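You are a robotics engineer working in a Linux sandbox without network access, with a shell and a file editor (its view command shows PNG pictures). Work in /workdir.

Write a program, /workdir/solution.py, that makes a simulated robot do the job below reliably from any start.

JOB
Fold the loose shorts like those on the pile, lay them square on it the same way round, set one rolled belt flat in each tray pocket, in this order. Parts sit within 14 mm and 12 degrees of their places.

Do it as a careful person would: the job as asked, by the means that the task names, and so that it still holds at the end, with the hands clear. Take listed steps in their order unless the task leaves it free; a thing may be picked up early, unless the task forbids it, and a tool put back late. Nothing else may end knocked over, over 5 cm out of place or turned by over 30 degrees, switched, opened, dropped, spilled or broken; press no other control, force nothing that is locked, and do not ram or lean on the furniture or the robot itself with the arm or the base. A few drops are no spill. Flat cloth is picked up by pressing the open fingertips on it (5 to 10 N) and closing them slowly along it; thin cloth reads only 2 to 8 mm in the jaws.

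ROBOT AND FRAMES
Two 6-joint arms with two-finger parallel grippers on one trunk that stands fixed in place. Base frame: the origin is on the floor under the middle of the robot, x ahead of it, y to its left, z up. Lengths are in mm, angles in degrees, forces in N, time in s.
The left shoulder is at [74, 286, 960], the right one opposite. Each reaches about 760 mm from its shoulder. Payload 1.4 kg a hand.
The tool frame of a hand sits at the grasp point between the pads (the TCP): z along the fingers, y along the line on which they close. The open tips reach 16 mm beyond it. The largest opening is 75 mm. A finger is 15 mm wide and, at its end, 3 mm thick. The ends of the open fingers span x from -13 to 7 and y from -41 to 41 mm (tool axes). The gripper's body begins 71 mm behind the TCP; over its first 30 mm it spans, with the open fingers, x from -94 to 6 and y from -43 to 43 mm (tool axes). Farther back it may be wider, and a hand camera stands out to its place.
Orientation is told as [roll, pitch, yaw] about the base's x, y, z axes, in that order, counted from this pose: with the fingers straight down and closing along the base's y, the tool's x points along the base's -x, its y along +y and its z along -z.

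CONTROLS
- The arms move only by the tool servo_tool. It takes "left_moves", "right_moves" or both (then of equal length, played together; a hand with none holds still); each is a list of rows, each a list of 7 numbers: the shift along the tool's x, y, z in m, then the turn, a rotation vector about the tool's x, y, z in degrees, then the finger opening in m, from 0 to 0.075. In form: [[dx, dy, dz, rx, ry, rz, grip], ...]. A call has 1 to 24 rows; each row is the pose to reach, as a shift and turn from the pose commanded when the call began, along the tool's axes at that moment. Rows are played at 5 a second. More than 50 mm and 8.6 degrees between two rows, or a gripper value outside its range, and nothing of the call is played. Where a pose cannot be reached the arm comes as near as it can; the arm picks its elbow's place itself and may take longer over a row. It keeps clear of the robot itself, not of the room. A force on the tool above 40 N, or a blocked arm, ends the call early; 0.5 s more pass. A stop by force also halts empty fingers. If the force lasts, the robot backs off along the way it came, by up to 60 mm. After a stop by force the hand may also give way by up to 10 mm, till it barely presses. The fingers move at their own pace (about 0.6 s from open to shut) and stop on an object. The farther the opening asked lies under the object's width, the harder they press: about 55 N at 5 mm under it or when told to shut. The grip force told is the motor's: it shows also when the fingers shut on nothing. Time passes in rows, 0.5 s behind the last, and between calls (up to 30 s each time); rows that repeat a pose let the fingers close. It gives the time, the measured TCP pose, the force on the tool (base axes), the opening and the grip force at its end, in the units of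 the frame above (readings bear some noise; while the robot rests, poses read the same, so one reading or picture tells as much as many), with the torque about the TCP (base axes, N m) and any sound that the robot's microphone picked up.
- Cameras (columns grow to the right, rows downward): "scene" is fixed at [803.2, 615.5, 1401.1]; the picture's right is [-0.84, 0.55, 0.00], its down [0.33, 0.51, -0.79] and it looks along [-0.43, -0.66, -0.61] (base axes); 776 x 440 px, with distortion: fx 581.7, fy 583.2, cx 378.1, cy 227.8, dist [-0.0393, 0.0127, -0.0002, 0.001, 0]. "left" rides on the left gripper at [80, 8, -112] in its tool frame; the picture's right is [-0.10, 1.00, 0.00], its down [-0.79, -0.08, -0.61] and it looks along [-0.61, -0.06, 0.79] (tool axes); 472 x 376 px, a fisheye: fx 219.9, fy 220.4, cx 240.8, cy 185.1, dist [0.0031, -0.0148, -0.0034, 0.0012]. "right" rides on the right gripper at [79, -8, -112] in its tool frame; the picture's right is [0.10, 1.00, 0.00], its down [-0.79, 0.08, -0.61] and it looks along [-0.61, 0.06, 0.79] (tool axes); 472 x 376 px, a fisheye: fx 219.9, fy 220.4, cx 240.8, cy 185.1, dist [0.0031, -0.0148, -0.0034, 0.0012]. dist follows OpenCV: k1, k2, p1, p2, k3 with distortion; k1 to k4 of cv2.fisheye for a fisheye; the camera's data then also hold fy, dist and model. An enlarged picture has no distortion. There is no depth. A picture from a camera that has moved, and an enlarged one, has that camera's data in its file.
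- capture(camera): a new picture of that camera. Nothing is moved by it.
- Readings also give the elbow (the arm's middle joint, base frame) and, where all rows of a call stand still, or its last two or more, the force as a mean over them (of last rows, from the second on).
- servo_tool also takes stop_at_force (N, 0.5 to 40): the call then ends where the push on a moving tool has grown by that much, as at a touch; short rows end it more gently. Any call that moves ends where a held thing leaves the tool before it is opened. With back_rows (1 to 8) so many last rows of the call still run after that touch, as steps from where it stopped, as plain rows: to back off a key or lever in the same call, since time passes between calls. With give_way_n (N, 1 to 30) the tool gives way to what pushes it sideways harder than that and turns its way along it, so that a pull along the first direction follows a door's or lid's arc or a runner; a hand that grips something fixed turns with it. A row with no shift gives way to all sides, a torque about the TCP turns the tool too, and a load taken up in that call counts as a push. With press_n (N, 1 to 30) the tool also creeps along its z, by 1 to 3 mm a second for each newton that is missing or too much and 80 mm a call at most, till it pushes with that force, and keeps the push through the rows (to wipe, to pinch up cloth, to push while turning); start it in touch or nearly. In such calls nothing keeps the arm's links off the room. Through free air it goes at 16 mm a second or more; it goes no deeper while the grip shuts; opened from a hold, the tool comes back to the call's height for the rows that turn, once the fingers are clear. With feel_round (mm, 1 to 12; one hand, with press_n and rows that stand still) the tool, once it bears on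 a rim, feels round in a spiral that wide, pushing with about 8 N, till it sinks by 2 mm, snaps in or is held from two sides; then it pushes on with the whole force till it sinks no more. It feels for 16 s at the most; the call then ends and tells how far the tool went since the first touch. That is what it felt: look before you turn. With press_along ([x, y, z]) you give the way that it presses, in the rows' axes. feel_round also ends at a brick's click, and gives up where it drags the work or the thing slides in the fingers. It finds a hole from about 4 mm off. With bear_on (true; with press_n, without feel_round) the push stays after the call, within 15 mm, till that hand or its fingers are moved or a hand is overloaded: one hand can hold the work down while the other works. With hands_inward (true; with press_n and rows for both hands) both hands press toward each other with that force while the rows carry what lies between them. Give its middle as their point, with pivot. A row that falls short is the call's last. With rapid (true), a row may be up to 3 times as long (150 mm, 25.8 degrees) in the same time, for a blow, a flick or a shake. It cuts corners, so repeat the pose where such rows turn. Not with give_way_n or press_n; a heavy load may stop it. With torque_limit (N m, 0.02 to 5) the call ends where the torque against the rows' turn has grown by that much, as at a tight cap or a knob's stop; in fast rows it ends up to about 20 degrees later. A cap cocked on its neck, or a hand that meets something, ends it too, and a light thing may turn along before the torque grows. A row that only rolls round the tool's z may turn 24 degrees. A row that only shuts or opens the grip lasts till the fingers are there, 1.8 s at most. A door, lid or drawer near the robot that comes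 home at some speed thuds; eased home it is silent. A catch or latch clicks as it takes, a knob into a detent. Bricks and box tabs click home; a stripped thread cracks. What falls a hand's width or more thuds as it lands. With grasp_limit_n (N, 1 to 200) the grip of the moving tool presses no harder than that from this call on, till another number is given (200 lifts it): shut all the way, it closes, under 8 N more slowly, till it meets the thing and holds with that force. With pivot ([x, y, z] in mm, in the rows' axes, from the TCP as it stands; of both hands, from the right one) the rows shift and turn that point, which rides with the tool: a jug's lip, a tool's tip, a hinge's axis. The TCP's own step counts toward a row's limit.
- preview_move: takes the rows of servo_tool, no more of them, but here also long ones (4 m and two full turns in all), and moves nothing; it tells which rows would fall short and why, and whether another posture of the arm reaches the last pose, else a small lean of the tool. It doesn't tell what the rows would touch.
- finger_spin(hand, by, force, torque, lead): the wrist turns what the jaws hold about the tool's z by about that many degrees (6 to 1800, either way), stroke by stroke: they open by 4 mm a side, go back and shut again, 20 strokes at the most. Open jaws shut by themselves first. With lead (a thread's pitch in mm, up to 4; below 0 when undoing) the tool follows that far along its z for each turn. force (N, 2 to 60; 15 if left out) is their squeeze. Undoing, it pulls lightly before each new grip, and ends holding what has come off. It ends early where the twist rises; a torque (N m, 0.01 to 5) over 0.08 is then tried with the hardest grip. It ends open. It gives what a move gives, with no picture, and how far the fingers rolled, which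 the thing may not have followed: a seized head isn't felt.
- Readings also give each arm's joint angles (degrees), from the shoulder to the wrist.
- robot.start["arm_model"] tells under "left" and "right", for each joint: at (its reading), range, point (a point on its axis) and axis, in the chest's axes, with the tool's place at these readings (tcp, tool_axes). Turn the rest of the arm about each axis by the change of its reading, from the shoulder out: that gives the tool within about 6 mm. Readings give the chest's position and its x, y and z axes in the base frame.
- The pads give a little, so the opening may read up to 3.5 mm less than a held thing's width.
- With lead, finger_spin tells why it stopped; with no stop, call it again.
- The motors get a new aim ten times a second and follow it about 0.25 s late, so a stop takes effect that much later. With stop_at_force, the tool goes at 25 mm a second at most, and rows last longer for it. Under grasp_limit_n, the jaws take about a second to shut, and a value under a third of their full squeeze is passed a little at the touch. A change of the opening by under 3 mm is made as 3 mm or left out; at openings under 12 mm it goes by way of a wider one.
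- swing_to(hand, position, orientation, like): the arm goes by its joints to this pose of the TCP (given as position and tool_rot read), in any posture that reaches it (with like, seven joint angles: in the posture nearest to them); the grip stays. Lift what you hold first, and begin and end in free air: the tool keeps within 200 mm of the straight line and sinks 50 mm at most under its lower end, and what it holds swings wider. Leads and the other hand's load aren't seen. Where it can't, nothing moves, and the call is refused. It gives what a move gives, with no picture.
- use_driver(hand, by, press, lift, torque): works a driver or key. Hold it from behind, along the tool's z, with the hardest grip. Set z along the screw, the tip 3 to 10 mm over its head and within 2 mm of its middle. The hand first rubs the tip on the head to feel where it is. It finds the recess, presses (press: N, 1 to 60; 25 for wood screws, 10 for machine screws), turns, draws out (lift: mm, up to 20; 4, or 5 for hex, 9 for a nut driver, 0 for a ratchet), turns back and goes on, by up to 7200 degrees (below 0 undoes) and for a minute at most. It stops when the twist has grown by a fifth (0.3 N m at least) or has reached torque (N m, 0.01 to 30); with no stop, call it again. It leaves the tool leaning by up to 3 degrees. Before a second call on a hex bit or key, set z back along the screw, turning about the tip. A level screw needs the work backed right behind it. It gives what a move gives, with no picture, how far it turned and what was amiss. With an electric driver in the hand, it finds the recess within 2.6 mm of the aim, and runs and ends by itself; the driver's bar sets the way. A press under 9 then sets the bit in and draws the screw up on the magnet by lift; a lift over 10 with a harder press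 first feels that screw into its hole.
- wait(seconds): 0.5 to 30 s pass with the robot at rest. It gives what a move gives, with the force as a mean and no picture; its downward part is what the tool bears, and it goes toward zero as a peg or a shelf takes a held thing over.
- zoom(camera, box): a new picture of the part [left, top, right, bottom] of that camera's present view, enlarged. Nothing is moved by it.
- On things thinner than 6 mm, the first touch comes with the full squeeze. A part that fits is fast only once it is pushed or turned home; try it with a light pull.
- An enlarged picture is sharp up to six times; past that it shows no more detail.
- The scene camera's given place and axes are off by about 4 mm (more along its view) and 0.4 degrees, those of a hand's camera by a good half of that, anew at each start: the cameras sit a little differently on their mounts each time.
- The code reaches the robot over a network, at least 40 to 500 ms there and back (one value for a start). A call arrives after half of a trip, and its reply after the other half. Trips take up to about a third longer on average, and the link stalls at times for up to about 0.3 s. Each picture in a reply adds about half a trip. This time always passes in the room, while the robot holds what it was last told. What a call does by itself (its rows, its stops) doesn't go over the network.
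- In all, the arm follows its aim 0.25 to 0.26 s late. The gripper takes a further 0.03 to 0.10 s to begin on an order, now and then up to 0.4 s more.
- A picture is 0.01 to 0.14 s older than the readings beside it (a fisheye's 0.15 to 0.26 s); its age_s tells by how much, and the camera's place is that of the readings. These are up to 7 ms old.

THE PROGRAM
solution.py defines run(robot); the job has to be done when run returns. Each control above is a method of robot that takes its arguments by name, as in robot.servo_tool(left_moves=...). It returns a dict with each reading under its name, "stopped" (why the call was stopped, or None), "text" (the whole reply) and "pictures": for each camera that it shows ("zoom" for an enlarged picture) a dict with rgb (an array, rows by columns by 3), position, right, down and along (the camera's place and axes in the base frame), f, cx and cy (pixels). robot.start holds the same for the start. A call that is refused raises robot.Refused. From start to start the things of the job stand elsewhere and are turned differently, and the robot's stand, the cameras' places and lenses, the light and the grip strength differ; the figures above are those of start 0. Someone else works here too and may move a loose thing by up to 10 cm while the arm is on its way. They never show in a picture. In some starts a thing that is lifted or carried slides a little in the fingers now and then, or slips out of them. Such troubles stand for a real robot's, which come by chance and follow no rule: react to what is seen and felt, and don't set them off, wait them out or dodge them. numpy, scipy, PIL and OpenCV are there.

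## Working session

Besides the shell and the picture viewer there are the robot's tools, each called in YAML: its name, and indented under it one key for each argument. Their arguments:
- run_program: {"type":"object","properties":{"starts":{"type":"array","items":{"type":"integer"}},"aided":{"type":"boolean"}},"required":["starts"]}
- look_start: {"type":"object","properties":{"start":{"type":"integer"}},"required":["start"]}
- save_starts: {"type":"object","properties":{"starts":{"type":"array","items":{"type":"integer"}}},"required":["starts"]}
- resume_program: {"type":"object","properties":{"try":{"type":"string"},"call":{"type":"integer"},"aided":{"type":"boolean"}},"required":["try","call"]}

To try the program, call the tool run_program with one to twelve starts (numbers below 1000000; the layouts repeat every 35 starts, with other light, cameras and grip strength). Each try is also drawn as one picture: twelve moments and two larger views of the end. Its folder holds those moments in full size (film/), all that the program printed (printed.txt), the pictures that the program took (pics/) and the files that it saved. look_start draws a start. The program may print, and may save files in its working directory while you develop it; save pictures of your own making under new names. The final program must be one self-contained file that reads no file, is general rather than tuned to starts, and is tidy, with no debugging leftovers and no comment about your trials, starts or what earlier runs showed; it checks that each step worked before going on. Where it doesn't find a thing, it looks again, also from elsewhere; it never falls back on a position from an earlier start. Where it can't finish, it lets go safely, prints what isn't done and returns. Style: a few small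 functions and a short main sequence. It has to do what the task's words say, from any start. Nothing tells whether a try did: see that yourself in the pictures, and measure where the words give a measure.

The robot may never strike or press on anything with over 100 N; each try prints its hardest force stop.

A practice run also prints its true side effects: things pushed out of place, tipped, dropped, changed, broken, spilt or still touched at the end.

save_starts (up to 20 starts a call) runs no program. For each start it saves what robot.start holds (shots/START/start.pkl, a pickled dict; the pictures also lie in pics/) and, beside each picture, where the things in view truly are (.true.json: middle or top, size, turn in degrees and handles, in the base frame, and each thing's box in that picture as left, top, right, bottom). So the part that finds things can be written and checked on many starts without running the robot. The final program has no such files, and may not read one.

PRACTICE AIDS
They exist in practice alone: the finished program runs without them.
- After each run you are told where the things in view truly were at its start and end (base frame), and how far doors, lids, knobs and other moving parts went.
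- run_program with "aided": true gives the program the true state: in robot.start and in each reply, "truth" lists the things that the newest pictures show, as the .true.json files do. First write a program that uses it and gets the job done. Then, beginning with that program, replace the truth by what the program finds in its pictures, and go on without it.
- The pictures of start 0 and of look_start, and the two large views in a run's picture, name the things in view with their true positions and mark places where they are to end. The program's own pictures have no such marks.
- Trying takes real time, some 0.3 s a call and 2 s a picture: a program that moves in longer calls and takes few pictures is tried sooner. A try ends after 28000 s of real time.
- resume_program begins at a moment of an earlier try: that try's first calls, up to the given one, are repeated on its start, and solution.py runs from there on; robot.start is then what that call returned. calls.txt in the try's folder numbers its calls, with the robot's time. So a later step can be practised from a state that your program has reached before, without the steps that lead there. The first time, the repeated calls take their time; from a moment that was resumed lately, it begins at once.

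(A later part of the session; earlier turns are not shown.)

```bash
cd /workdir; cat src/e_pile.py src/f_main.py; cat x11.py; cat mk.py; cat dev.py
```

```text
# ---------------------------------------------------------------- onto the pile

def lie_of(outline):
    """Middle, heading and size of folded shorts that have their folds toward the robot and on the left."""
    middle, heading = middle_of(outline), 0
    for side in (90, 180, 90, 180):
        slants = []
        for side in (heading + 90, heading + 180):
            first, last = (rim(outline, middle + s * way(side + 90), side) for s in (-85, 85))
            slants.append(wrap(heading_of(last - first) - side - 90))
        heading += np.mean(slants)
    axes = turn('z', heading)[:2, :2]
    low, high = (outline @ axes).min(0), (outline @ axes).max(0)
    return at(axes @ (low + high) / 2), heading, high - low


def folded_outline(rig, world, middle, z):
    """The outline of folded shorts, seen from above by the left hand."""
    sideways = way(rig.left.bearing(middle) + 90)
    views = [overlook(rig, rig.left, at(middle + s * sideways, z), 350) for s in (-80, 80)]
    return outline_in(world, views, middle, z)


def left_to_go(path):
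    return np.r_[np.cumsum(np.hypot(*np.diff(path, axis=0).T)[::-1])[::-1], 0]


def trail(path, heading):
    """The headings that a towed packet takes: it swings into line fast on the table, slowly on the pile."""
    headings = [heading]
    for step, on_table in zip(np.diff(path, axis=0), np.interp(left_to_go(path), [100, 400], [0, 1])):
        share, course = np.degrees(np.hypot(*step) / (290 - 190 * on_table)), heading_of(step) + 13 * on_table
        middle = headings[-1] + share / 2 * np.sin(np.radians(course - headings[-1]))
        headings.append(headings[-1] + share * np.sin(np.radians(course - middle)))
    return np.array(headings)


def plan_tow(hand, start, heading, goal, final):
    """A path for the held corner, with the headings, that brings the packet to the goal at the final heading."""
    shares = np.linspace(0, 1, 25)

    def path(knots):
        return CubicSpline(shares[::6], [start[:2], *knots.reshape(4, 2)])(shares)

    def misses(knots):
        points = path(knots)
        headings, steps = trail(points, heading), np.diff(points, axis=0).T
        steering, lengths = wrap(heading_of(steps) - headings[:-1]), np.hypot(*steps)
        middle_miss = points[-1] - goal[:2] - 180 * (way(headings[-1]) - way(final))[:2]
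        return np.r_[middle_miss, 3 * (headings[-1] - final), (0.01 + 0.03 * shares[1:] ** 2) * steering,
                     0.5 * np.maximum(abs(steering) - 60, 0), 0.03 * lengths, 0.2 * np.diff(lengths),
                     2 * np.maximum(np.hypot(*(points - hand.base[:2]).T) - 748, 0)]

    lead = apart(start, goal) / 3 * way(final)[:2]
    guess = [start[:2] + (goal[:2] - start[:2]) * s - 4 * s * (1 - s) * lead for s in (0.25, 0.5, 0.75, 1)]
    points = path(least_squares(misses, np.ravel(guess), max_nfev=60).x)
    return points, trail(points, heading)


def flat_grip(hand, point, heading):
    """The pose with flat jaws at the point, the fingers as near to the heading as the reach allows."""
    radius, bearing = hand.radius(point), hand.bearing(point)
    swing = np.interp(radius, [480, 600, 700, 750], [60, 45, 25, 8])
    bank = np.interp(radius, [340, 480, 600, 700, 750], [35, 50, 62, 70, 76])
    rotation = lean_on(bearing + np.clip(heading - bearing, -swing, 26) + 90, -1, bank, 0)
    return point - 10 * rotation[:, 2], rotation


def silhouette(grid, view, outline, floor, thickness):
    """The table that a flat thing hides from a view."""
    scales = [(view.eye[2] - TABLE) / (view.eye[2] - floor - share * thickness) for share in (0, 0.5, 1)]
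    return np.any([grid.fill(view.eye[:2] + (outline - view.eye[:2]) * np.reshape(scale, (-1, 1))) for scale in scales], 0)


def watch_tow(rig, world):
    """A picture of the towed packet and the pile from the right hand, held high beside them."""
    share = np.interp(world.pile[1], [430, 850], [0, 1])
    rig.swing(rig.right, np.array([30, 30, 55, 30, 55, -112]) + share * np.array([35, 0, 0, -5, 25, 0]))
    return rig.look(rig.right)


def sight_turn(view, pile, shape, held, expected):
    """How far a shape has turned about the held point: the best match of its and the pile's silhouette."""
    grid = Grid((held[0] - 250, held[0] + 450), (held[1] - 480, held[1] + 300), 3.0)
    *colours, seen = grid.sample(view, TABLE)
    evidence = np.pad(seen * (1.0 * is_cloth(*colours) - is_wood(*colours)), 12).astype(np.float32)
    under, beside = silhouette(grid, view, pile, TABLE + 4, 26), grid.clearance(~grid.fill(pile))
    slips = np.hypot(*np.mgrid[-12:13, -12:13]) ** 2

    def match(angle):
        outline = held[:2] + shape @ turn('z', angle)[:2, :2].T
        columns, rows = np.clip(grid.cells(outline), 0, np.subtract(beside.shape[::-1], 1)).T
        floor = np.maximum(np.interp(beside[rows, columns], [0, 70], [PILE_TOP, TABLE]),
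                           held[2] - 8 - 0.4 * np.linalg.norm(shape, axis=1))
        hidden = (under | silhouette(grid, view, outline, floor + 4, 18)).astype(np.float32)
        return (cv2.matchTemplate(evidence, hidden, cv2.TM_CCORR) - 1.25 * slips).max() - 0.1 * (angle - expected) ** 2

    return max(expected + np.arange(-25, 26), key=match)


def take_packet(rig, world):
    """The left hand takes the folded shorts by their near left corner."""
    hand = rig.left
    rig.move({rig.right: (None, None, 0)})
    rig.rest(rig.right)
    world.pile_outline = folded_outline(rig, world, world.pile, PILE_TOP - 8)
    place, facing, _ = lie_of(world.pile_outline)
    for _ in range(TRIES):
        outline = folded_outline(rig, world, world.packet, TABLE + 14)
        middle, heading, size = lie_of(outline)
        for inset in range(45, 95, 5):
            edge = rim(outline, middle + (size[1] / 2 - inset) * way(heading + 90), heading + 180)
            held = edge + 12 * way(heading)
            goal = place + turn('z', facing - heading) @ (held - middle) + 5 * way(facing + 90)  # the underside lags
            if hand.radius(goal) < 740:
                break
        rotation = flat_grip(hand, edge, heading + 35)[1]
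        rig.swing(hand, hand.posture(at(edge, 930), rotation))
        edges = {hand: (edge + 3 * UP, rotation)}
        if scoop(rig, edges, 70, 8):
            pull = heading + heading_of((-88, 150 - inset))
            world.tow = held, goal, pull, facing - heading, 0.93 * (outline[::4] - held[:2])
            return
        withdraw(rig, edges, 70)
    raise Trouble('the folded shorts could not be taken up')


def tow(rig, world):
    """Tow the folded shorts onto the pile in legs, steering by how they are seen to turn."""
    hand, (point, goal, pull, final, shape) = rig.left, world.tow
    fingers, turned = heading_of(hand.goal[1][:, 2]), 0
    for rest in (430, 280, 170, 85, 0):
        points, headings = plan_tow(hand, point, pull + turned, goal, pull + final)
        to_go = left_to_go(points)
        leg = [i for i in range(1, len(points)) if to_go[i] >= rest][::-int(np.ceil(24 / to_go[-2]))][::-1]
        if not leg:
            continue
        heights = np.interp(to_go, [0, 80], [PILE_TOP + 26, PILE_TOP + 38])
        path = [flat_grip(hand, at(points[i], heights[i]), fingers + headings[i] - pull) for i in leg]
        rig.move({hand: path}, step=45, hold=1, load=0.7)
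        rig.settle(hand, within=4 if rest else 2)
        check_hold(hand)
        if rest:
            point = at(points[leg[-1]], heights[leg[-1]])
            turned = sight_turn(watch_tow(rig, world), world.pile_outline[::4], shape, point, headings[leg[-1]] - pull)


def leave_packet(rig, world):
    """Draw the fingers off the folded shorts, and see that they lie square on the pile."""
    hand, (place, facing, size) = rig.left, lie_of(world.pile_outline)
    rig.move({hand: (hand.goal[0] - 6 * UP, None)}, load=0)
    rig.move({hand: (None, None, 28)}, rows=2, hold=1)
    clear = hand.goal[0] - 45 * hand.goal[1][:, 2] - 25 * way(facing)
    rig.move({hand: [(clear, None), (clear + 80 * UP, None)]})
    hand.trim = np.zeros(3)
    rig.rest(rig.right)
    middle, heading, extent = lie_of(folded_outline(rig, world, world.pile, PILE_TOP + 10))
    rig.rest(hand)
    if apart(middle, place) > 20 or abs(heading - facing) > 12 or (extent - size).max() > 35:
        raise Trouble('the shorts do not lie square on the pile')
# ---------------------------------------------------------------- the job

def let_go(rig):
    """Set down what the hands hold, open them and take them clear."""
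    for hand in rig.hands:
        hand.restart()
        if hand.grip == 0 and hand.width > 1:
            rig.move({hand: (at(hand.goal[0], min(hand.goal[0][2], 810)), None)}, step=25)
    rig.move({hand: (None, None, min(75, hand.width + 25)) for hand in rig.hands}, hold=1)
    rig.rest(*rig.hands)


def attempt(rig, world, goal, steps):
    """Take the steps toward a goal. Tells whether they all worked."""
    try:
        for step in steps:
            step(rig, world)
        return True
    except (Trouble, rig.robot.Refused) as trouble:
        print(f'Not done: {goal} ({trouble}).')
        let_go(rig)
        return False


FOLDING = [hang_up, draw_out, catch_corner, lay_out, take_spine, fold_along, take_middle, fold_across]


def run(robot):
    rig, world = Rig(robot), World()
    if attempt(rig, world, 'the shorts and the belts', [survey, find_cloth]):
        attempt(rig, world, 'folding and stacking the shorts', [clear_table, *FOLDING, take_packet, tow, leave_packet])
        attempt(rig, world, 'filling the tray', [fill_tray])
for n in 'lie_of find_spine raised_belts set_aside'.split(): traced(n)
for n in 'pinch scoop'.split(): traced(n,widths)
REF={}
def shorts_truth(*vs):
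    for v in vs:
        for t in v.truth or []:
            if 'own_corners' in t: return t
_move=Rig.move
def move(s,targets,**k):
    r=_move(s,targets,**k);import sys
    if sys._getframe(1).f_code.co_name=='scoop' and (k.get('hold') and k.get('rows')):
        print('     sc',k,*[f"{h.name[0]} e={h.pose()[0]-h.goal[0]} F={np.array(NOW['r'][h.name+'_wrist_force'])} T={h.trim[2]:.1f}" for h in targets])
    return r
Rig.move=move
_turn=sight_turn
def sight_turn(view,pile,shape,held,expected):
    a=_turn(view,pile,shape,held,expected);t=shorts_truth(view)
    if t and 'P' in REF:
        P=np.array(t['own_corners']+[t['neck']])@[1,1j,0];Q=REF['P'];r=((P-P.mean())*(Q-Q.mean()).conj()).sum()
        print('turn expected %.1f seen %.1f rigid %.1f'%(expected,a,np.degrees(np.angle(r))),held)
    else: print('turn expected %.1f seen %.1f'%(expected,a))
    return a
FORCE={'n':0,'on':False}
_scoop,_left=scoop,left_behind
def scoop(rig,edges,opening,depth):
    if len(edges)==2:
        FORCE['n']+=1
        if FORCE['on'] and FORCE['n']==2: edges={h:(p+(6*UP if h.side<0 else 0),r) for h,(p,r) in edges.items()}
    return _scoop(rig,edges,opening,depth)
def left_behind(rig,hand,edge):
    r=_left(rig,hand,edge);pickle.dump(edge,open(f'edge{len(LOG)-1}.pkl','wb'));print('left_behind',r,hand.width)
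    return r or (FORCE['on'] and FORCE['n']<3)
_middle=take_middle
def take_middle(rig,world):
    FORCE['on']=world.pile[1]<FORCE_BELOW;_middle(rig,world)
FORCE_BELOW=800
def see(name,where):
    def f(rig,world):
        p,h=where(world);t=shorts_truth(scene(rig,p,600))
        if t:
            REF['P']=np.array(t['own_corners']+[t['neck']])@[1,1j,0]
            print(name,((np.array(t['own_corners']+[t['centre']])-t['neck'])@turn('z',h)).astype(int).tolist(),t['neck'],t['lies_open'],t['top_z'],((np.array(t['corners'])-t['neck'])@turn('z',h))[:,:2].astype(int).tolist())
    f.__name__=name;f.__code__=f.__code__.replace(co_name=name);return f
_leave=leave_packet
def leave_packet(rig,world):
    try: _leave(rig,world)
    except Trouble as e: print('TROUBLE',e)
    try: scene(rig,world.pile,480)
    except Exception: pass
    T=[t for e in LOG[:-4:-1] for t in e['truth'] or []];s=[t for t in T if 'own_corners' in t];p=[t for t in T if t['name'].startswith('folded') and t['centre'][2]>758]
    if s and p:
        s,p=s[0],p[0];R=turn('z',p['yaw']+90);f=lambda k:((np.array(s[k])-p['centre'])@R).round().astype(int).tolist()
        print('RESULT centre',f('centre'),'corners',f('corners'),'own',f('own_corners'),'neck',f('neck'),s['top_z'],s['lies_open'],p['centre'],p['yaw'])
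def run(robot): steps(robot,survey,find_cloth,clear_table,hang_up,draw_out,catch_corner,lay_out,see('flat',lambda w:(w.waist-[230,0,0],0)),take_spine,fold_along,see('half',lambda w:(w.half[0]-[180,180,0],18)),take_middle,fold_across,see('folded',lambda w:(w.packet,0)),take_packet,tow,leave_packet,fill_tray)
#!/usr/bin/env python3
# mk.py exp.py [runs stage [from]]
import sys,glob,pickle,zlib,base64
st={};fr=None
if len(sys.argv)>2:
    for name in sys.argv[2].split(','):
        R=[r for r in glob.glob(f'runs/{name}*') if r.endswith(name) or '_' not in name][0];calls=[l.split() for l in open(R+'/calls.txt')];fr=sys.argv[3]
        S=[s for s in pickle.load(open(R+'/states.pkl','rb')) if s[0]==fr][-1];st[S[1]]=base64.b64encode(zlib.compress(S[2])).decode()
        print(R,'call',max([int(l[0]) for l in calls if float(l[1])<=S[1]+0.05]),'t',S[1])
    if len(sys.argv)>4: fr=sys.argv[4]
src='\n\n'.join(open(f).read() for f in sorted(glob.glob('src/[a-z]_*.py')))
open('solution.py','w').write(src if sys.argv[1]=='final' else src+open('dev.py').read()+f'STATE={st!r}\nFROM={fr!r}\n'+open(sys.argv[1]).read())


# ======== development wrapper
import pickle,time,traceback
np.set_printoptions(precision=1,suppress=True,linewidth=200)
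import builtins
def print(*a): builtins.print(*a,file=open('out.txt','a'),flush=True)
LOG=[];STATES=[];NOW={'t':0};T0=time.time()
_call,_look=Rig.call,Rig.look
def call(s,control,**a):
    r=_call(s,control,**a);NOW['t']=r.get('time_s',NOW['t']);NOW['r']=r
    ex=[l[:170] for l in r['text'].split('\n') if l and not l.startswith(('left_','right_','chest','time_s','left joints','right joints','truth','stops so far','hardest','stopped in'))] if control in('servo_tool','swing_to') else []
    if ex or r.get('stopped'): print('   !!',NOW['t'],control,r.get('stopped'),ex)
    return r
def look(s,hand=None,box=None):
    v=_look(s,hand,box);r=NOW['r'];pic=dict(r['pictures']['zoom' if box else v.name])
    import sys;f=sys._getframe(1);tag=f.f_code.co_name+'<'+f.f_back.f_code.co_name
    e=dict(pic=pic,cam=v.name,q=v.q,opening=v.opening,truth=r.get('truth'),t=NOW['t'],tag=tag,cal=(s.left.errors,s.right.errors,s.mounts,s.wood),pose={h.name:h.pose() for h in s.hands})
    pic['rgb']=cv2.imencode('.png',pic['rgb'])[1]
    LOG.append(e);open('log.pkl','ab').write(pickle.dumps(e));v.truth=r.get('truth');v.index=len(LOG)-1
    return v
Rig.call,Rig.look=call,look
def say(rig,tag,*hs):
    for h in hs or rig.hands:
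        p,R=h.pose();print(f"{tag} t={NOW['t']} {h.name[0]} p={p} e={p-h.goal[0]} re={twist(R@h.goal[1].T)} w={h.width} q={h.q.astype(int)}")
def mark(rig,world,name):
    st=dict(hands=[h.__dict__ for h in rig.hands],mounts=rig.mounts,wood=rig.wood,scores=rig.scores,world=world.__dict__)
    STATES.append((name,NOW['t'],pickle.dumps(st)));pickle.dump(STATES,open('states.pkl','wb'));print('==',name,'t',NOW['t'],'real',int(time.time()-T0))
def restore(robot):
    import zlib,base64
    st=pickle.loads(zlib.decompress(base64.b64decode(STATE[min(STATE,key=lambda t:abs(t-robot.start['time_s']))])));rig=Rig.__new__(Rig);rig.robot=robot;rig.mounts=st['mounts'];rig.wood=st['wood'];rig.scores=st['scores']
    rig.left,rig.right=rig.hands=tuple(Hand.__new__(Hand) for _ in 'lr')
    for h,d in zip(rig.hands,st['hands']): h.__dict__=d
    world=World();world.__dict__.update(st['world']);return rig,world
def steps(robot,*fs):
    rig,world=restore(robot) if STATE else (Rig(robot),World())
    names=[f.__name__ for f in fs]
    try:
        for f in fs[names.index(FROM) if FROM in names else 0:]:
            mark(rig,world,f.__name__);f(rig,world)
        mark(rig,world,'end')
    except Exception: print(traceback.format_exc()[-1500:]);builtins.print(traceback.format_exc()[-150:])
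    rig.look()
def traced(name,after=None):
    f=globals()[name]
    def g(*a,**k):
        r=f(*a,**k)
        short=lambda x: x.name if isinstance(x,Hand) else '' if isinstance(x,(Rig,World,View)) else 'R' if getattr(x,'shape',0)==(3,3) else '..' if getattr(x,'size',0)>24 else '('+' '.join(map(short,x))+')' if isinstance(x,(tuple,list)) else '{'+' '.join(short(k)+':'+short(v) for k,v in x.items())+'}' if isinstance(x,dict) else f'{x:.1f}' if isinstance(x,float) else str(x)
        print(f"{NOW['t']:.0f} {name}",short(a),'->',short(r))
        if after: after(*a)
        return r
    globals()[name]=g
def scene(rig,p,size):
    "enlarged scene picture round a point"
    v=View(rig,None,SCENE[0]);c=v.pixels(np.array(p,float));r=size/2*v.focus[0]/np.linalg.norm(v.eye-p);H,W=v.rgb.shape[:2]
    return rig.look(None,[int(max(0,c[0]-r*1.3)),int(max(0,c[1]-r*.8)),int(min(W,c[0]+r*1.3)),int(min(H,c[1]+r*.8))])
SCENE=[]
_steps=steps
def steps(robot,*fs):
    SCENE.append(robot.capture(camera='scene')['pictures']['scene']);_steps(robot,*fs)
def cloth_truth(*vs):
    for v in vs:
        for t in v.truth or []:
            if 'own_corners' in t: return np.array(t['own_corners'])
def widths(rig,*a): print('      w',rig.left.width,rig.right.width)
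```

```bash
cd /workdir; cat src/c_parts.py
```

```text
# ---------------------------------------------------------------- the table

CORNERS = np.array([[1, 1, 0], [1, -1, 0], [-1, -1, 0], [-1, 1, 0]])
SEAM = np.array([[30, 215], [-100, 245], [-180, 278], [-330, 325], [-480, 325]])  # from the waist's middle, with room
REACHES = (655, 690)  # from an arm's base to a belt: with ease, and at most


class World:
    """What is known of the table and the things on it."""
    belts = tray = home = edge = free = waist = None


def square(middle, heading, half):
    return at(middle) + half * CORNERS @ turn('z', heading).T


def distances(point):
    return np.hypot(BENCH.x - point[0], BENCH.y - point[1])


def cheapest(costs, allowed, z):
    best = np.unravel_index(np.where(allowed, costs, np.inf).argmin(), costs.shape)
    return np.array([BENCH.x[best], BENCH.y[best], z])


def aim(hand, point, distance):
    """A pose with the fingers pointing at the point, from as nearly above as the arm gets."""
    rotations = [tool(hand.bearing(point), tilt) for tilt in range(10, 70, 5)]
    poses = [(point - distance * rotation[:, 2], rotation) for rotation in rotations]
    return next((pose for pose in poses if hand.shortfall(*pose) + hand.stretch(*pose) < 3), None) or aim(
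        hand, at(hand.base + 0.9 * (point - hand.base), point[2]), distance)


def peek(rig, hand, point, distance=170):
    rig.move({hand: aim(hand, point, distance)}, hold=1)
    return rig.look(hand)


def search(rig, point, distances):
    """Views of a point from the right hand, then of the table from the scene camera and from the hand."""
    for distance in distances:
        yield peek(rig, rig.right, point, distance)
    rig.rest(*rig.hands)
    yield rig.look()
    for y in (-500, -300, -100, 100):
        yield peek(rig, rig.right, at((520, y)), 330)


def vote(views, z, test):
    """Where on a level plane most views, the nearer ones counting more, pass a colour test."""
    passed = total = 1e-30
    for view in views:
        *colours, seen = BENCH.sample(view, z)
        weight = seen * (1 if view.hand else 16) / np.hypot(distances(view.eye), view.eye[2] - z) ** 4
        passed, total = passed + weight * test(*colours), total + weight
    return (passed - 1e-30) / total


def is_wood(light, red, yellow):
    return (red + yellow > -0.13) & (red < 0.09) & (abs(yellow) < 0.13) & (light > -0.6)


def is_cloth(light, red, yellow):
    """Clearly bluer than grey, or a paler sheen right beside that."""
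    blue = -red - yellow
    typical = np.median(np.r_[blue[(blue > 0.52) & (light > -1.6)], 0.65])
    sure = opened((cv2.blur(blue, (3, 3)) > 0.75 * typical) & (yellow < -0.15), 2)
    return (cv2.dilate(sure.astype(np.uint8), disc(4)) > 0) & (blue > 0.45 * typical)


def sight_tray(views, near):
    """The tray's middle and heading; of its four like headings, the one nearest to near."""
    trays = [tray for view in views for tray in find_trays(view)]
    if not trays:
        return None
    middle = gather([place for place, _ in trays], 10)[0]
    turns = [heading for place, heading in trays if apart(place, middle) < 15]
    heading = np.degrees(np.angle(np.exp(4j * np.radians(turns)).sum())) / 4
    return middle, near + wrap(heading - near, 90)


def map_table(world, views):
    """Where the table is free, or will be once the belts, the tray and the heap are moved."""
    wood = vote(views, TABLE + 8, is_wood) > 0.6
    rows = wood[:, (BENCH.y[0] > -200) & (BENCH.y[0] < 500)].mean(1)
    world.edge = BENCH.x[np.argmax(rows > 0.5), 0]
    cloth = opened(vote(views, TABLE + 8, is_cloth) > 0.3, 10)
    loose = BENCH.fill(square(*world.tray, 90)) | (BENCH.clearance(~cloth) < 40)
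    for belt in world.belts:
        loose |= distances(belt) < 45
    taken = ~(wood | loose) & (BENCH.x > world.edge + 20)
    taken &= opened(taken, 4) | (BENCH.clearance(~loose) > 30)
    taken = cv2.morphologyEx(taken.astype(np.uint8), cv2.MORPH_CLOSE, np.ones((1, 101), np.uint8))
    world.free = ~closed(taken, 12) & (BENCH.x > world.edge + 20) & (BENCH.y > BENCH.y.min())


def survey(rig, world):
    """Calibrate the arms and cameras on the belts and the tray, and map the table."""
    rig.move({hand: (None, None, 0) for hand in rig.hands})
    rig.rest(*rig.hands)
    views = [rig.look()]
    things = find_belts(views[0]) + [middle for middle, _ in find_trays(views[0])]
    middle = np.median(things, axis=0) if things else at((500, 0))
    for hand in rig.hands[::-1]:
        views += tour(rig, hand, middle)
    for y in (middle[1] - 250, -650):
        place = np.array([400, y, 1080])
        rig.move({rig.right: (place, tool(rig.right.bearing(place), 0))})
        views.append(rig.look(rig.right))
    world.belts = fit_views(rig, views, [(70, 8), (24, 3), (14, 1.5)])
    world.tray = world.home = sight_tray(views, 0)
    if len(world.belts) < 4 or not world.tray:
        raise Trouble('the four belts and the tray were not all found')
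    map_table(world, views)


def filling_place(hand, world):
    """Where the tray can be filled: at home, or a straight push short of it. Gives the push too."""
    middle, heading = world.home
    pushes = sorted(heading + 90 * np.arange(-2, 3), key=lambda push: abs(wrap(push - hand.bearing(middle))))[:2]
    for reach, short, push in product(REACHES, [0, *range(20, 200, 5)], pushes):
        place = middle - short * way(push)
        if (max(map(hand.radius, square(place, heading, 36))) < reach + 12 * (short == 0)
                and (short == 0 or world.free[BENCH.fill(square(place, heading, 80))].all())):
            return place, push
    raise Trouble('the tray stands out of reach')


def tray_spot(hand, world, area):
    """Where the tray can wait beside the area, or None."""
    if not area[BENCH.fill(square(*world.tray, 78))].any():
        return world.tray
    room = cv2.erode((world.free & ~area).astype(np.uint8), np.ones((81, 81), np.uint8)) > 0
    room &= (abs(BENCH.y - world.waist[1] + 350) < 150) & (distances(hand.base) < 715)
    if room.any():
        costs = distances(hand.base) - 5 * np.minimum(BENCH.clearance(room), 16)
        return cheapest(costs, room, TABLE), world.tray[1] - wrap(world.tray[1], 90)


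def belt_spots(hand, world, barred, reach):
    """Where the belts in the barred part of the table can wait outside it, or None."""
    radii, room = distances(hand.base), BENCH.clearance(world.free)
    beside = BENCH.clearance(~barred)
    usable = (room > 50) & (beside > 30) & (radii > 280) & (radii < reach)
    places, spots = list(world.belts), {}
    for i in sorted(range(4), key=lambda i: hand.radius(places[i])):
        if beside[tuple(BENCH.cells(places[i])[::-1])] < 26:
            allowed = usable & np.all([distances(place) > 82 for place in places[:i] + places[i + 1:]], axis=0)
            if not allowed.any():
                return None
            places[i] = spots[i] = cheapest(radii - 0.4 * BENCH.y - 5 * np.minimum(room, 68), allowed, BELT_TOP)
    return spots


def lay_area(waist, margin=0):
    """The table that the spread shorts take up, with a margin on their right for the hand."""
    right = SEAM * [1, -1] - margin * np.outer([0.4, 0.6, 1, 1, 1], [0, 1])
    return BENCH.fill(np.r_[SEAM, right[::-1]] + waist[:2])


def plan_table(hand, world):
    """Choose where the shorts are spread out. Gives the waiting places of the tray and the belts."""
    fixed = ~world.free & (BENCH.x > world.edge + 110)
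    for y in range(int(np.clip(world.pile[1] - 470, 0, 120)), 201, 10):
        world.waist = at((690 + 0.075 * y, y))
        if (lay_area(world.waist, 30) & fixed & (BENCH.y < y)).sum() < 25:
            break
    trays = [world.home, (filling_place(hand, world)[0], world.home[1])]
    for margin, reach in product((45, 20, 0), REACHES):
        spot = tray_spot(hand, world, lay_area(world.waist, margin))
        if spot:
            barred = np.any([BENCH.fill(square(*tray, 92)) for tray in trays + [spot]], axis=0)
            barred |= lay_area(world.waist, margin + 20) | (BENCH.y > world.waist[1])
            spots = belt_spots(hand, world, barred, reach)
            if spots is not None:
                return spot, spots
    raise Trouble('there is no room to spread out the shorts')


# ---------------------------------------------------------------- handling the belts and the tray

def strain(hand, world, pose):
    """Zero for a pose in reach that keeps the hand off the robot's base and its camera off the things."""
    camera, wrist = pose[0] + pose[1] @ CAMERA, pose[0] - 200 * pose[1][:, 2]
    crowded = camera[2] < TABLE + 58 and (any(apart(belt, camera) < 60 for belt in world.belts)
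                                          or not world.free[distances(camera) < 35].all())
    return (max(0, hand.shortfall(*pose) - 2) + hand.stretch(*pose) / 10 + max(0, 205 - min(wrist[0], camera[0]))
            + max(0, TABLE + (58 if crowded else 20) - camera[2]))


def lower(rig, hand, pose, opening=None):
    """Come down on a pose from straight above."""
    position, rotation = pose
    ready = rig.move({hand: [(position + 65 * UP, rotation, opening), (position + 24 * UP, None)]}, hold=1)
    if ready:
        rig.settle(hand, within=1.5)
    return ready and rig.move({hand: pose}, rows=3, hold=1)


def rise(rig, hand, height=65, opening=None):
    """Open or shut the fingers, then go straight up."""
    if opening is not None:
        rig.move({hand: (None, None, opening)})
    risen = rig.move({hand: (hand.goal[0] + height * UP, None)}, rows=3)
    hand.trim = np.zeros(3)
    return risen


def sight_belt(rig, world, index):
    """Look for one belt from above its last known place, then from farther off."""
    others = world.belts[:index] + world.belts[index + 1:]
    for view in search(rig, world.belts[index], (170, 320)):
        found = [belt for belt in find_belts(view) if all(apart(belt, other) > 30 for other in others)]
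        if found:
            return min(found, key=lambda belt: apart(belt, world.belts[index]))
    raise Trouble('a belt was lost from sight')


def belt_grip(hand, world, top, tilt):
    """(strain, pose) of the easiest grip on a flat belt at that tilt."""
    grips = []
    for swing in (0, -45, 45, -90, 90):
        heading = hand.bearing(top) + swing
        pose = tips_at(top + 5 * way(heading) - 15 * UP, tool(heading, tilt))
        grips.append((strain(hand, world, pose) + abs(swing) / 45, pose))
        if grips[0][0] == 0 or hand.radius(top) > 400:
            break
    return min(grips, key=lambda grip: grip[0])


def belt_poses(hand, world, start, goal):
    """Poses for taking a belt and setting it down, as like in tilt as can be."""
    tilts = np.arange(0, 56, 5)
    picks, places = ([belt_grip(hand, world, top, tilt) for tilt in tilts] for top in (start, goal))
    costs = [[3 * (pick[0] + place[0]) for place in places] for pick in picks]
    costs += abs(tilts[:, None] - tilts) + 0.1 * abs(tilts - 30)
    i, j = np.unravel_index(costs.argmin(), costs.shape)
    return picks[i][1], places[j][1]


def carry_belt(rig, hand, world, index, goal):
    """One try at setting a belt down with its top at the goal."""
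    pick, place = belt_poses(hand, world, world.belts[index], goal)
    held = lower(rig, hand, pick, 75) and rise(rig, hand, opening=0) and 46 < hand.width < 62
    if held:
        held = lower(rig, hand, place) and 46 < hand.width < 62
        world.belts[index] = goal if held else at(hand.pose()[0], BELT_TOP)
    rise(rig, hand, opening=63 if held and goal[2] > BELT_TOP else 75)
    if not held:
        rig.rest(hand)


def set_aside(rig, hand, world, index):
    """Carry a belt to free table that both hands reach easily."""
    room = BENCH.clearance(world.free & ~BENCH.fill(square(*world.tray, 90)))
    for other in world.belts:
        room = np.minimum(room, distances(other) - 30)
    reaches = np.maximum(distances(rig.left.base), distances(rig.right.base))
    carry_belt(rig, hand, world, index, cheapest(reaches, (room > 70) & (BENCH.x > 400), BELT_TOP))


def bring_belt(rig, world, index, goal):
    """Find a belt afresh and, unless it is at the goal, try once to carry it there. Tells whether it was."""
    for _ in range(2):
        known, world.belts[index] = world.belts[index], sight_belt(rig, world, index)
        if apart(world.belts[index], known) < 40:
            break
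    if goal[2] == BELT_TOP and apart(world.belts[index], goal) < 12:
        return True
    if rig.right.radius(world.belts[index]) > REACHES[1]:
        rig.rest(rig.right)
        set_aside(rig, rig.left, world, index)
        rig.rest(rig.left)
    else:
        carry_belt(rig, rig.right, world, index, goal)
    return False


def check_tray(rig, world):
    """Look for the tray from above its last known place, then from elsewhere. Gives the view."""
    for view in search(rig, world.tray[0], (300, 380)):
        tray = sight_tray([view], world.tray[1])
        if tray:
            world.tray = tray
            return view
    raise Trouble('the tray was lost from sight')


def tray_poses(hand, world, goal):
    """Poses for holding the tray by a wall or a divider, where it stands and at the goal."""
    options = []
    for quarter in range(0, 360, 90):
        if abs(wrap(world.tray[1] + quarter - hand.bearing(world.tray[0]))) < 70:
            for side, tilt in product((0, 73, -73), range(25, 56, 5)):
                poses = [tips_at(at(middle, TABLE + 10) + turn('z', heading + quarter) @ [-38, side, 0],
                                 tool(heading + quarter, tilt)) for middle, heading in (world.tray, goal)]
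                options.append((sum(strain(hand, world, pose) for pose in poses) + abs(side) / 40 + tilt / 50, poses))
    return min(options, key=lambda option: option[0])[1]


def move_tray(rig, world, goal):
    """Carry the empty tray till it is seen at the goal."""
    hand = rig.right
    for _ in range(6):
        check_tray(rig, world)
        if apart(world.tray[0], goal[0]) < 8 and abs(world.tray[1] - goal[1]) < 5:
            return
        pick, place = tray_poses(hand, world, goal)
        held = lower(rig, hand, pick, 34) and rise(rig, hand, opening=0) and hand.width > 0.5
        if held:
            held = lower(rig, hand, place)
            world.tray = at(goal[0] + hand.pose()[0] - place[0]), goal[1]
        rise(rig, hand, opening=30)
        if not held:
            rig.rest(hand)
    raise Trouble('the tray could not be moved')


def push_tray(rig, world, heading):
    """Slide the filled tray along the heading to its home, with the open fingers on its near wall."""
    hand, ends = rig.right, [world.tray[0] - 95 * way(heading), world.home[0] - 80 * way(heading)]
    options = [[tips_at(at(end, TABLE + 6), tool(heading, tilt)) for end in ends] for tilt in range(25, 56, 5)]
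    start, end = min(options, key=lambda poses: sum(strain(hand, world, pose) for pose in poses))
    if lower(rig, hand, start, 75) and rig.move({hand: end}, step=10, hold=1):
        rig.settle(hand)
        rig.move({hand: (end[0] - 15 * way(heading), None)}, rows=2)
        world.tray = world.home
    rise(rig, hand)


def clear_table(rig, world):
    """Set the belts and the tray aside, to make room for the shorts."""
    spot, spots = plan_table(rig.right, world)
    for index, goal in spots.items():
        if not any(bring_belt(rig, world, index, goal) for _ in range(6)):
            raise Trouble('a belt could not be set aside')
    if spot is not world.tray:
        move_tray(rig, world, spot)
    rig.rest(rig.right)


def check_pockets(rig, world):
    """Look at the tray. Gives its empty pockets and the indices of the belts that are in none."""
    found = find_belts(check_tray(rig, world), BELT_TOP + 4)
    pockets = [at(pocket, BELT_TOP + 4) for pocket in square(*world.tray, 36)]
    seated = [pocket for pocket in pockets if any(abs(turn('z', -world.tray[1]) @ (belt - pocket)).max() < 10 for belt in found)]
    gaps = np.reshape([apart(belt, pocket) for belt in world.belts for pocket in seated], (4, -1))
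    matches = dict(zip(*linear_sum_assignment(gaps)))
    for index, pocket in matches.items():
        world.belts[index] = seated[pocket]
    return [pocket for pocket in pockets if not any(pocket is other for other in seated)], set(range(4)) - set(matches)


def raised_belts(rig, world):
    """The belts in the tray that stand higher than the others, as views from left and right show."""
    hand, eyes, places = rig.right, [], []
    position, rotation = aim(hand, world.tray[0], 270)
    for side in (-1, 1):
        rig.move({hand: (position + 130 * side * rotation[:, 1] - 20 * way(hand.bearing(position)), rotation)}, hold=1)
        view = rig.look(hand)
        found = find_belts(view, BELT_TOP + 4)
        eyes.append(view.eye)
        places.append([next((top for top in found if apart(top, belt) < 25), np.nan * UP) for belt in world.belts])
    base = eyes[1] - eyes[0]
    heights = np.subtract(*places) @ base / (base @ base) * (eyes[0][2] - BELT_TOP)
    return np.flatnonzero(heights > np.sort(heights)[1] + 4.5).tolist()


def fill_tray(rig, world):
    """Bring the tray back and set a belt flat in each pocket, the far ones first."""
    hand = rig.right
    place, heading = filling_place(hand, world)
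    move_tray(rig, world, (place, world.home[1]))
    for _ in range(16):
        empty, loose = check_pockets(rig, world)
        raised = [] if empty else raised_belts(rig, world)
        if empty:
            index = max(loose, key=lambda i: (apart(world.belts[i], world.tray[0]) < 110, hand.radius(world.belts[i])))
            bring_belt(rig, world, index, max(empty, key=hand.radius))
        elif raised:
            set_aside(rig, hand, world, raised[0])
        else:
            break
    else:
        raise Trouble('not every pocket has its belt')
    for _ in range(3):
        if (world.home[0] - world.tray[0]) @ way(heading) > 12:
            push_tray(rig, world, heading)
            check_tray(rig, world)
    rig.rest(hand)
```

```bash
cd /workdir; cat src/b_things.py; grep -n "def scoop" -A32 src_078/d_cloth.py; cat sm.sh lg.sh
```

```text
# ---------------------------------------------------------------- belts and tray in pictures

BELT_TOP = TABLE + 36
TRAY_BOX = np.array([[x, y, z] for x in (-75, 75) for y in (-75, 75) for z in (TABLE, TABLE + 22)])
COMPASS = np.array([way(a)[:2] for a in range(0, 360, 10)])


class Grid:
    """A map of part of the table: rows run along x, columns along y."""

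    def __init__(self, x_range, y_range, cell):
        self.origin, self.cell = np.array([x_range[0], y_range[0]], float), cell
        self.x, self.y = np.meshgrid(np.arange(*x_range, cell), np.arange(*y_range, cell), indexing='ij')

    def sample(self, view, z):
        """The view's colours on a level plane, and where it sees that plane."""
        pixels = view.pixels(np.dstack([self.x, self.y, 0 * self.x + z])).astype(np.float32)
        maps = [cv2.remap(plane.astype(np.float32), pixels, None, cv2.INTER_LINEAR) for plane in view.colours()]
        steep = np.hypot(self.x - view.eye[0], self.y - view.eye[1]) < 2.6 * (view.eye[2] - z)
        return (*maps, view.clear(pixels) & steep)

    def points(self, cells):
        """Table coordinates of (column, row) cells."""
        return np.asarray(cells, float)[..., ::-1] * self.cell + self.origin

    def cells(self, points):
        return np.round((np.asarray(points)[..., :2] - self.origin) / self.cell)[..., ::-1].astype(np.int32)

    def fill(self, polygon):
        return cv2.fillPoly(np.zeros(self.x.shape, np.uint8), [self.cells(polygon)], 1) > 0

    def clearance(self, free):
        return cv2.distanceTransform(np.pad(free, 1).astype(np.uint8), cv2.DIST_L2, 5)[1:-1, 1:-1] * self.cell


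BENCH = Grid((100, 1000), (-900, 1200), 2.0)


def outlines(mask, least=0):
    found = cv2.findContours(mask.astype(np.uint8), cv2.RETR_EXTERNAL, cv2.CHAIN_APPROX_NONE)[0]
    return [contour[:, 0] for contour in found if cv2.contourArea(contour) >= least]


def disc(radius):
    x, y = np.ogrid[-int(radius):int(radius) + 1, -int(radius):int(radius) + 1]
    return (np.hypot(x, y) <= radius + 0.3).astype(np.uint8)


def closed(mask, radius):
    return cv2.morphologyEx(mask.astype(np.uint8), cv2.MORPH_CLOSE, disc(radius)) > 0


def opened(mask, radius):
    return cv2.morphologyEx(mask.astype(np.uint8), cv2.MORPH_OPEN, disc(radius)) > 0


def ring_mean(plane, inner, outer):
    x, y = np.ogrid[-outer:outer + 1, -outer:outer + 1]
    ring = ((np.hypot(x, y) >= inner) & (np.hypot(x, y) <= outer)).astype(np.float32)
    return cv2.filter2D(plane.astype(np.float32), -1, ring / ring.sum())


def find_belts(view, top=BELT_TOP):
    """The tops of the belts that lie flat: olive rings round a dark hole."""
    light, red, yellow, seen = BENCH.sample(view, top)
    olive = (red < -0.07) & (yellow - red > 0.04) & (light < -0.15) & seen
    hole = ring_mean(light, 6, 10) - ring_mean(light, 0, 3)
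    share = ring_mean(olive, 5, 10)
    scores = np.where((share > 0.8) & (ring_mean(olive, 17, 19) < 0.5) & (hole > 0.15), hole + 4 * share, 0)
    tops = []
    while scores.max() > 0:
        peak = np.unravel_index(scores.argmax(), scores.shape)
        near = tuple(slice(max(0, i - 4), i + 5) for i in peak)
        weights = np.maximum(hole[near] - hole[near].max() / 2, 0)
        tops.append(at([np.average(grid[near], weights=weights) for grid in (BENCH.x, BENCH.y)], top))
        scores[np.hypot(BENCH.x - tops[-1][0], BENCH.y - tops[-1][1]) < 45] = 0
    return tops


def fit_tray(view, outline):
    """Middle and heading of a tray whose silhouette is the outline, or None."""
    level = TRAY_BOX[:, 2].mean()
    seen = view.on_plane(outline, level)[:, :2]
    middle, size, angle = cv2.minAreaRect(seen.astype(np.float32))
    if min(size) < 110 or max(size) > 280:
        return None

    def misses(x):
        rays = TRAY_BOX @ turn('z', x[2]).T * [x[3], x[3], 1] + at(x, 0) - view.eye
        cast = view.eye + rays * (level - view.eye[2]) / rays[:, 2:]
        hidden = (cast[:, :2] @ COMPASS.T).max(0) - (seen @ COMPASS.T).max(0)
        return np.r_[np.where(hidden > 0, 2 * np.log1p(abs(hidden) / 2), hidden), 60 * (x[3] - 1)]

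    fit = least_squares(misses, [*middle, angle, 1], x_scale=[1, 1, 1, 0.01], loss='soft_l1', max_nfev=25)
    good = abs(fit.x[3] - 1) < 0.18 and np.percentile(abs(fit.fun), 70) < 3.5
    return (at(fit.x, level), fit.x[2]) if good and 100 < fit.x[0] < 950 else None


def find_trays(view):
    """The tray as [(middle, heading)] if the picture shows it whole."""
    _, red, yellow = view.colours()
    hulls = [cv2.convexHull(outline)[:, 0] for outline in outlines(closed((red > 0.2) & (yellow > -0.05), 2), 200)]
    fits = [fit_tray(view, hull) for hull in hulls if view.clear(hull).all() and view.rays(hull)[:, 2].max() < -0.3]
    return [fit for fit in fits if fit]


def gather(points, radius):
    """Middles of the clusters of points, the fullest first."""
    points, middles = np.array(points).reshape(-1, 3), []
    while len(points):
        near = np.linalg.norm(points[:, None] - points, axis=2) < radius
        middles.append(np.median(points[near[near.sum(1).argmax()]], axis=0))
        points = points[np.linalg.norm(points - middles[-1], axis=1) > max(radius, 40)]
    return middles


# ---------------------------------------------------------------- calibration

POSTURES = [(-39, -20, 150, -8, 47, -86), (-16, -15, 99, 31, 84, -83), (22, 7, 122, -4, 96, -76),
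            (31, 3, 90, 72, 110, -47), (-8, 49, 44, 81, 82, -105), (-27, 29, 76, 79, 87, 7),
            (14, 47, 51, 54, 111, 38), (28, 0, 106, 54, 131, 75), (7, -2, 148, -28, 110, 100),
            (6, 2, 103, 70, 88, 86), (-41, 13, 78, 58, 42, 53)]
ARM_SPREAD = [0.6, 0.8, 0.8, 2.5, 2.5, 2.5, 0.001, 0.05, 0.05, 0.15, 0.3, 0.3, 2.5, 2, 2.5]
SPREADS = np.array(2 * ARM_SPREAD + 2 * [0.25, 0.25, 0.25, 2, 2, 2] + [0.3, 0.3, 0.3, 4, 4, 6])


def set_errors(rig, scores):
    """Share out the errors, given in units of their spreads. Straight ahead, an arm is read almost truly."""
    rig.scores, values = scores, scores * SPREADS
    for hand, own in zip(rig.hands, values[:30].reshape(2, 15)):
        ahead = np.array([0, 25, 75, 80, 90, 0])
        moved = hand.forward(ahead + own[:6])[0] - hand.forward(ahead)[0]
        hand.errors = np.r_[own[:12], own[12:] - moved[:3, 3]]
    rig.mounts = dict(zip(('left', 'right', 'scene'), values[30:].reshape(3, 6)))


def sightings(views, marks, gate):
    """(view, index of the mark, ray in the camera's axes) for each belt or tray seen near a mark."""
    for view, points in views:
        for point in points:
            index = np.linalg.norm(marks - point, axis=1).argmin()
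            if np.linalg.norm(marks[index] - point) < gate:
                ray = (point - view.eye) @ view.axes
                yield view, index, ray / np.linalg.norm(ray)


def robust_fit(misses, x, weights, scale):
    """Gauss-Newton on rows of misses, heeding outliers less; weights hold x near zero."""
    for _ in range(3):
        miss = misses(x)
        slopes = np.stack([(misses(x + 1e-3 * unit) - miss) / 1e-3 for unit in np.eye(len(x))], -1)
        step = np.zeros(len(x))
        for _ in range(15):
            trust = 1 / (1 + ((miss + slopes @ step) ** 2).sum(1) / scale ** 2)
            normal = np.einsum('n,nki,nkj->ij', trust, slopes, slopes, optimize=True) + np.diag(weights)
            step = -np.linalg.solve(normal, np.einsum('n,nki,nk->i', trust, slopes, miss) + weights * x)
        x = x + step
    return x


def adjust(rig, marks, seen, scale):
    """Fit the errors of the arms and cameras, and the marks, to the sightings."""
    groups = []
    for hand in (*rig.hands, None):
        own = [(view.told, view.q, index, ray) for view, index, ray in seen if view.hand is hand]
        groups += [(hand, *map(np.array, zip(*own)))] if own else []

    def misses(x):
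        set_errors(rig, x[:48])
        places, parts = marks + x[48:].reshape(-1, 2) @ np.eye(2, 3), []
        for hand, told, q, index, rays in groups:
            mount = rig.mounts[hand.name if hand else 'scene']
            poses = told @ frame(mount[3:], spin(mount[:3]))
            poses = hand.correction(q) @ poses if hand else poses
            local = ((places[index] - poses[:, :3, 3])[:, None] @ poses[:, :3, :3])[:, 0]
            parts.append((local / np.linalg.norm(local, axis=1)[:, None] - rays) / 0.003)
        return np.vstack(parts)

    loose = np.zeros(2 * len(marks))
    x = robust_fit(misses, np.r_[rig.scores, loose], np.r_[np.ones(48), loose + 1e-5], scale)
    set_errors(rig, x[:48])
    return marks + x[48:].reshape(-1, 2) @ np.eye(2, 3)


def fit_views(rig, views, passes):
    """Adjust in passes of (gate, scale); gives the belts' places."""
    for gate, scale in passes:
        belts = [find_belts(view) for view in views]
        trays = [[middle for middle, _ in find_trays(view)] for view in views]
        trusted = 1 if gate > 40 and len(belts[0]) >= 3 else len(views)
        marks = np.array(gather(sum(belts[:trusted], []), gate / 2)[:4] + gather(sum(trays, []), gate)[:1])
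        if len(marks) < 3:
            raise Trouble('the belts and the tray were not found')
        seen = list(sightings(zip(views, map(list.__add__, belts, trays)), marks, gate))
        marks = adjust(rig, marks, seen, scale)
        for view in views:
            view.correct()
    return [mark for mark in marks if mark[2] == BELT_TOP]


def tour(rig, hand, middle):
    """Pictures of the things from many postures of one arm."""
    facing = np.clip(hand.bearing(middle), -50, 50) * hand.axes[0, 2]
    views = [rig.look(hand) for posture in POSTURES if rig.swing(hand, np.add(posture, [facing, 0, 0, 0, 0, 0]))]
    rig.rest(hand)
    return views
169:def scoop(rig, edges, opening, depth, hover=0):
170-    """Slide each hand's lower finger under an edge, given as (point, rotation), and grip all layers."""
171-    def poses(inside, height, width):
172-        targets = {}
173-        for hand, (point, rotation) in edges.items():
174-            down = -np.sign(rotation[2, 1]) * rotation[:, 1]
175-            inward = -at(down, 0) / np.hypot(*down[:2])
176-            tip = TIP * rotation[:, 2] + (width / 2 + 2) * down - 4 * abs(rotation[2, 0]) * UP
177-            targets[hand] = at(point, TABLE + height) + inside * inward - tip, rotation, width
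178-        return targets
179-
180-    ready = rig.move(poses(-22, 90, opening), load=0) and rig.move(poses(-22, 25, opening), hold=1)
181-    if ready:
182-        rig.settle(*edges)
183-    if ready and rig.move(poses(-22, hover, opening), rows=5, hold=1, push=0 if hover else 1):
184-        for height in hover + np.array([0, 3, 6]):  # a fingertip that sticks on the table comes free higher up
185-            slid = rig.move(poses(depth, height, opening), rows=8 if height == hover else 3, hold=1)
186-            if slid and all(apart(hand.goal[0], hand.pose()[0]) < 12 for hand in edges):
187-                break
188-        shut(rig, poses(depth, hover + 2, 0), rows=4, hold=2)
189-    rig.move(poses(depth - 10, 20, 0), rows=3)
190-    held = all(2.4 < hand.width < 20 for hand in edges)
191-    if not held:
192-        rig.move(poses(depth - 10, 8, opening), rows=3, hold=1)
193-        rig.move(poses(-35, 15, opening), rows=4)
194-        rig.move(poses(-35, 130, opening))
195-    for hand in edges:
196-        hand.trim = np.zeros(3)
197-    return held
198-
199-
200-# ---------------------------------------------------------------- spreading and folding
201-
#!/bin/bash
r=$1;shift
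for s in "$@"; do echo "--- $s"; grep -E "^(flat|half|folded|RESULT|TROUBLE|turn|left_b|.*Trouble:|.*Error)|lie_of|!!|scoop|^      w|     sc" runs/${r}_start$s/out.txt | sed -z 's/\n      w/ w/g' | sed 's/ 740\. *\]/]/g; s/; the commanded pose is now the measured one//; s/servo_tool//; s/ hand out of reach, approached as far as the arm can//' | cut -c1-200; done
#!/bin/bash
# lg.sh run from-stage starts...
r=$1;f=$2;shift;shift
for s in "$@"; do echo "=== $s"; sed -n "/== $f/,\$p" runs/${r}_start$s/out.txt | grep -v '^  File\|^    [a-z~^ ]*[a-z~^(]\{3\}\|^ t=\|^Trace\|^== \(flat\|half\|folded\|ending\)' | sed 's/ hand out of reach, approached as far as the arm can//; s/ 740\. *\]/]/g; s/; the commanded pose is now the measured one//; s/servo_tool//' | tr -d "'" | cut -c1-${W:-190} | sed -z 's/\n      w/ w/g'; done
```

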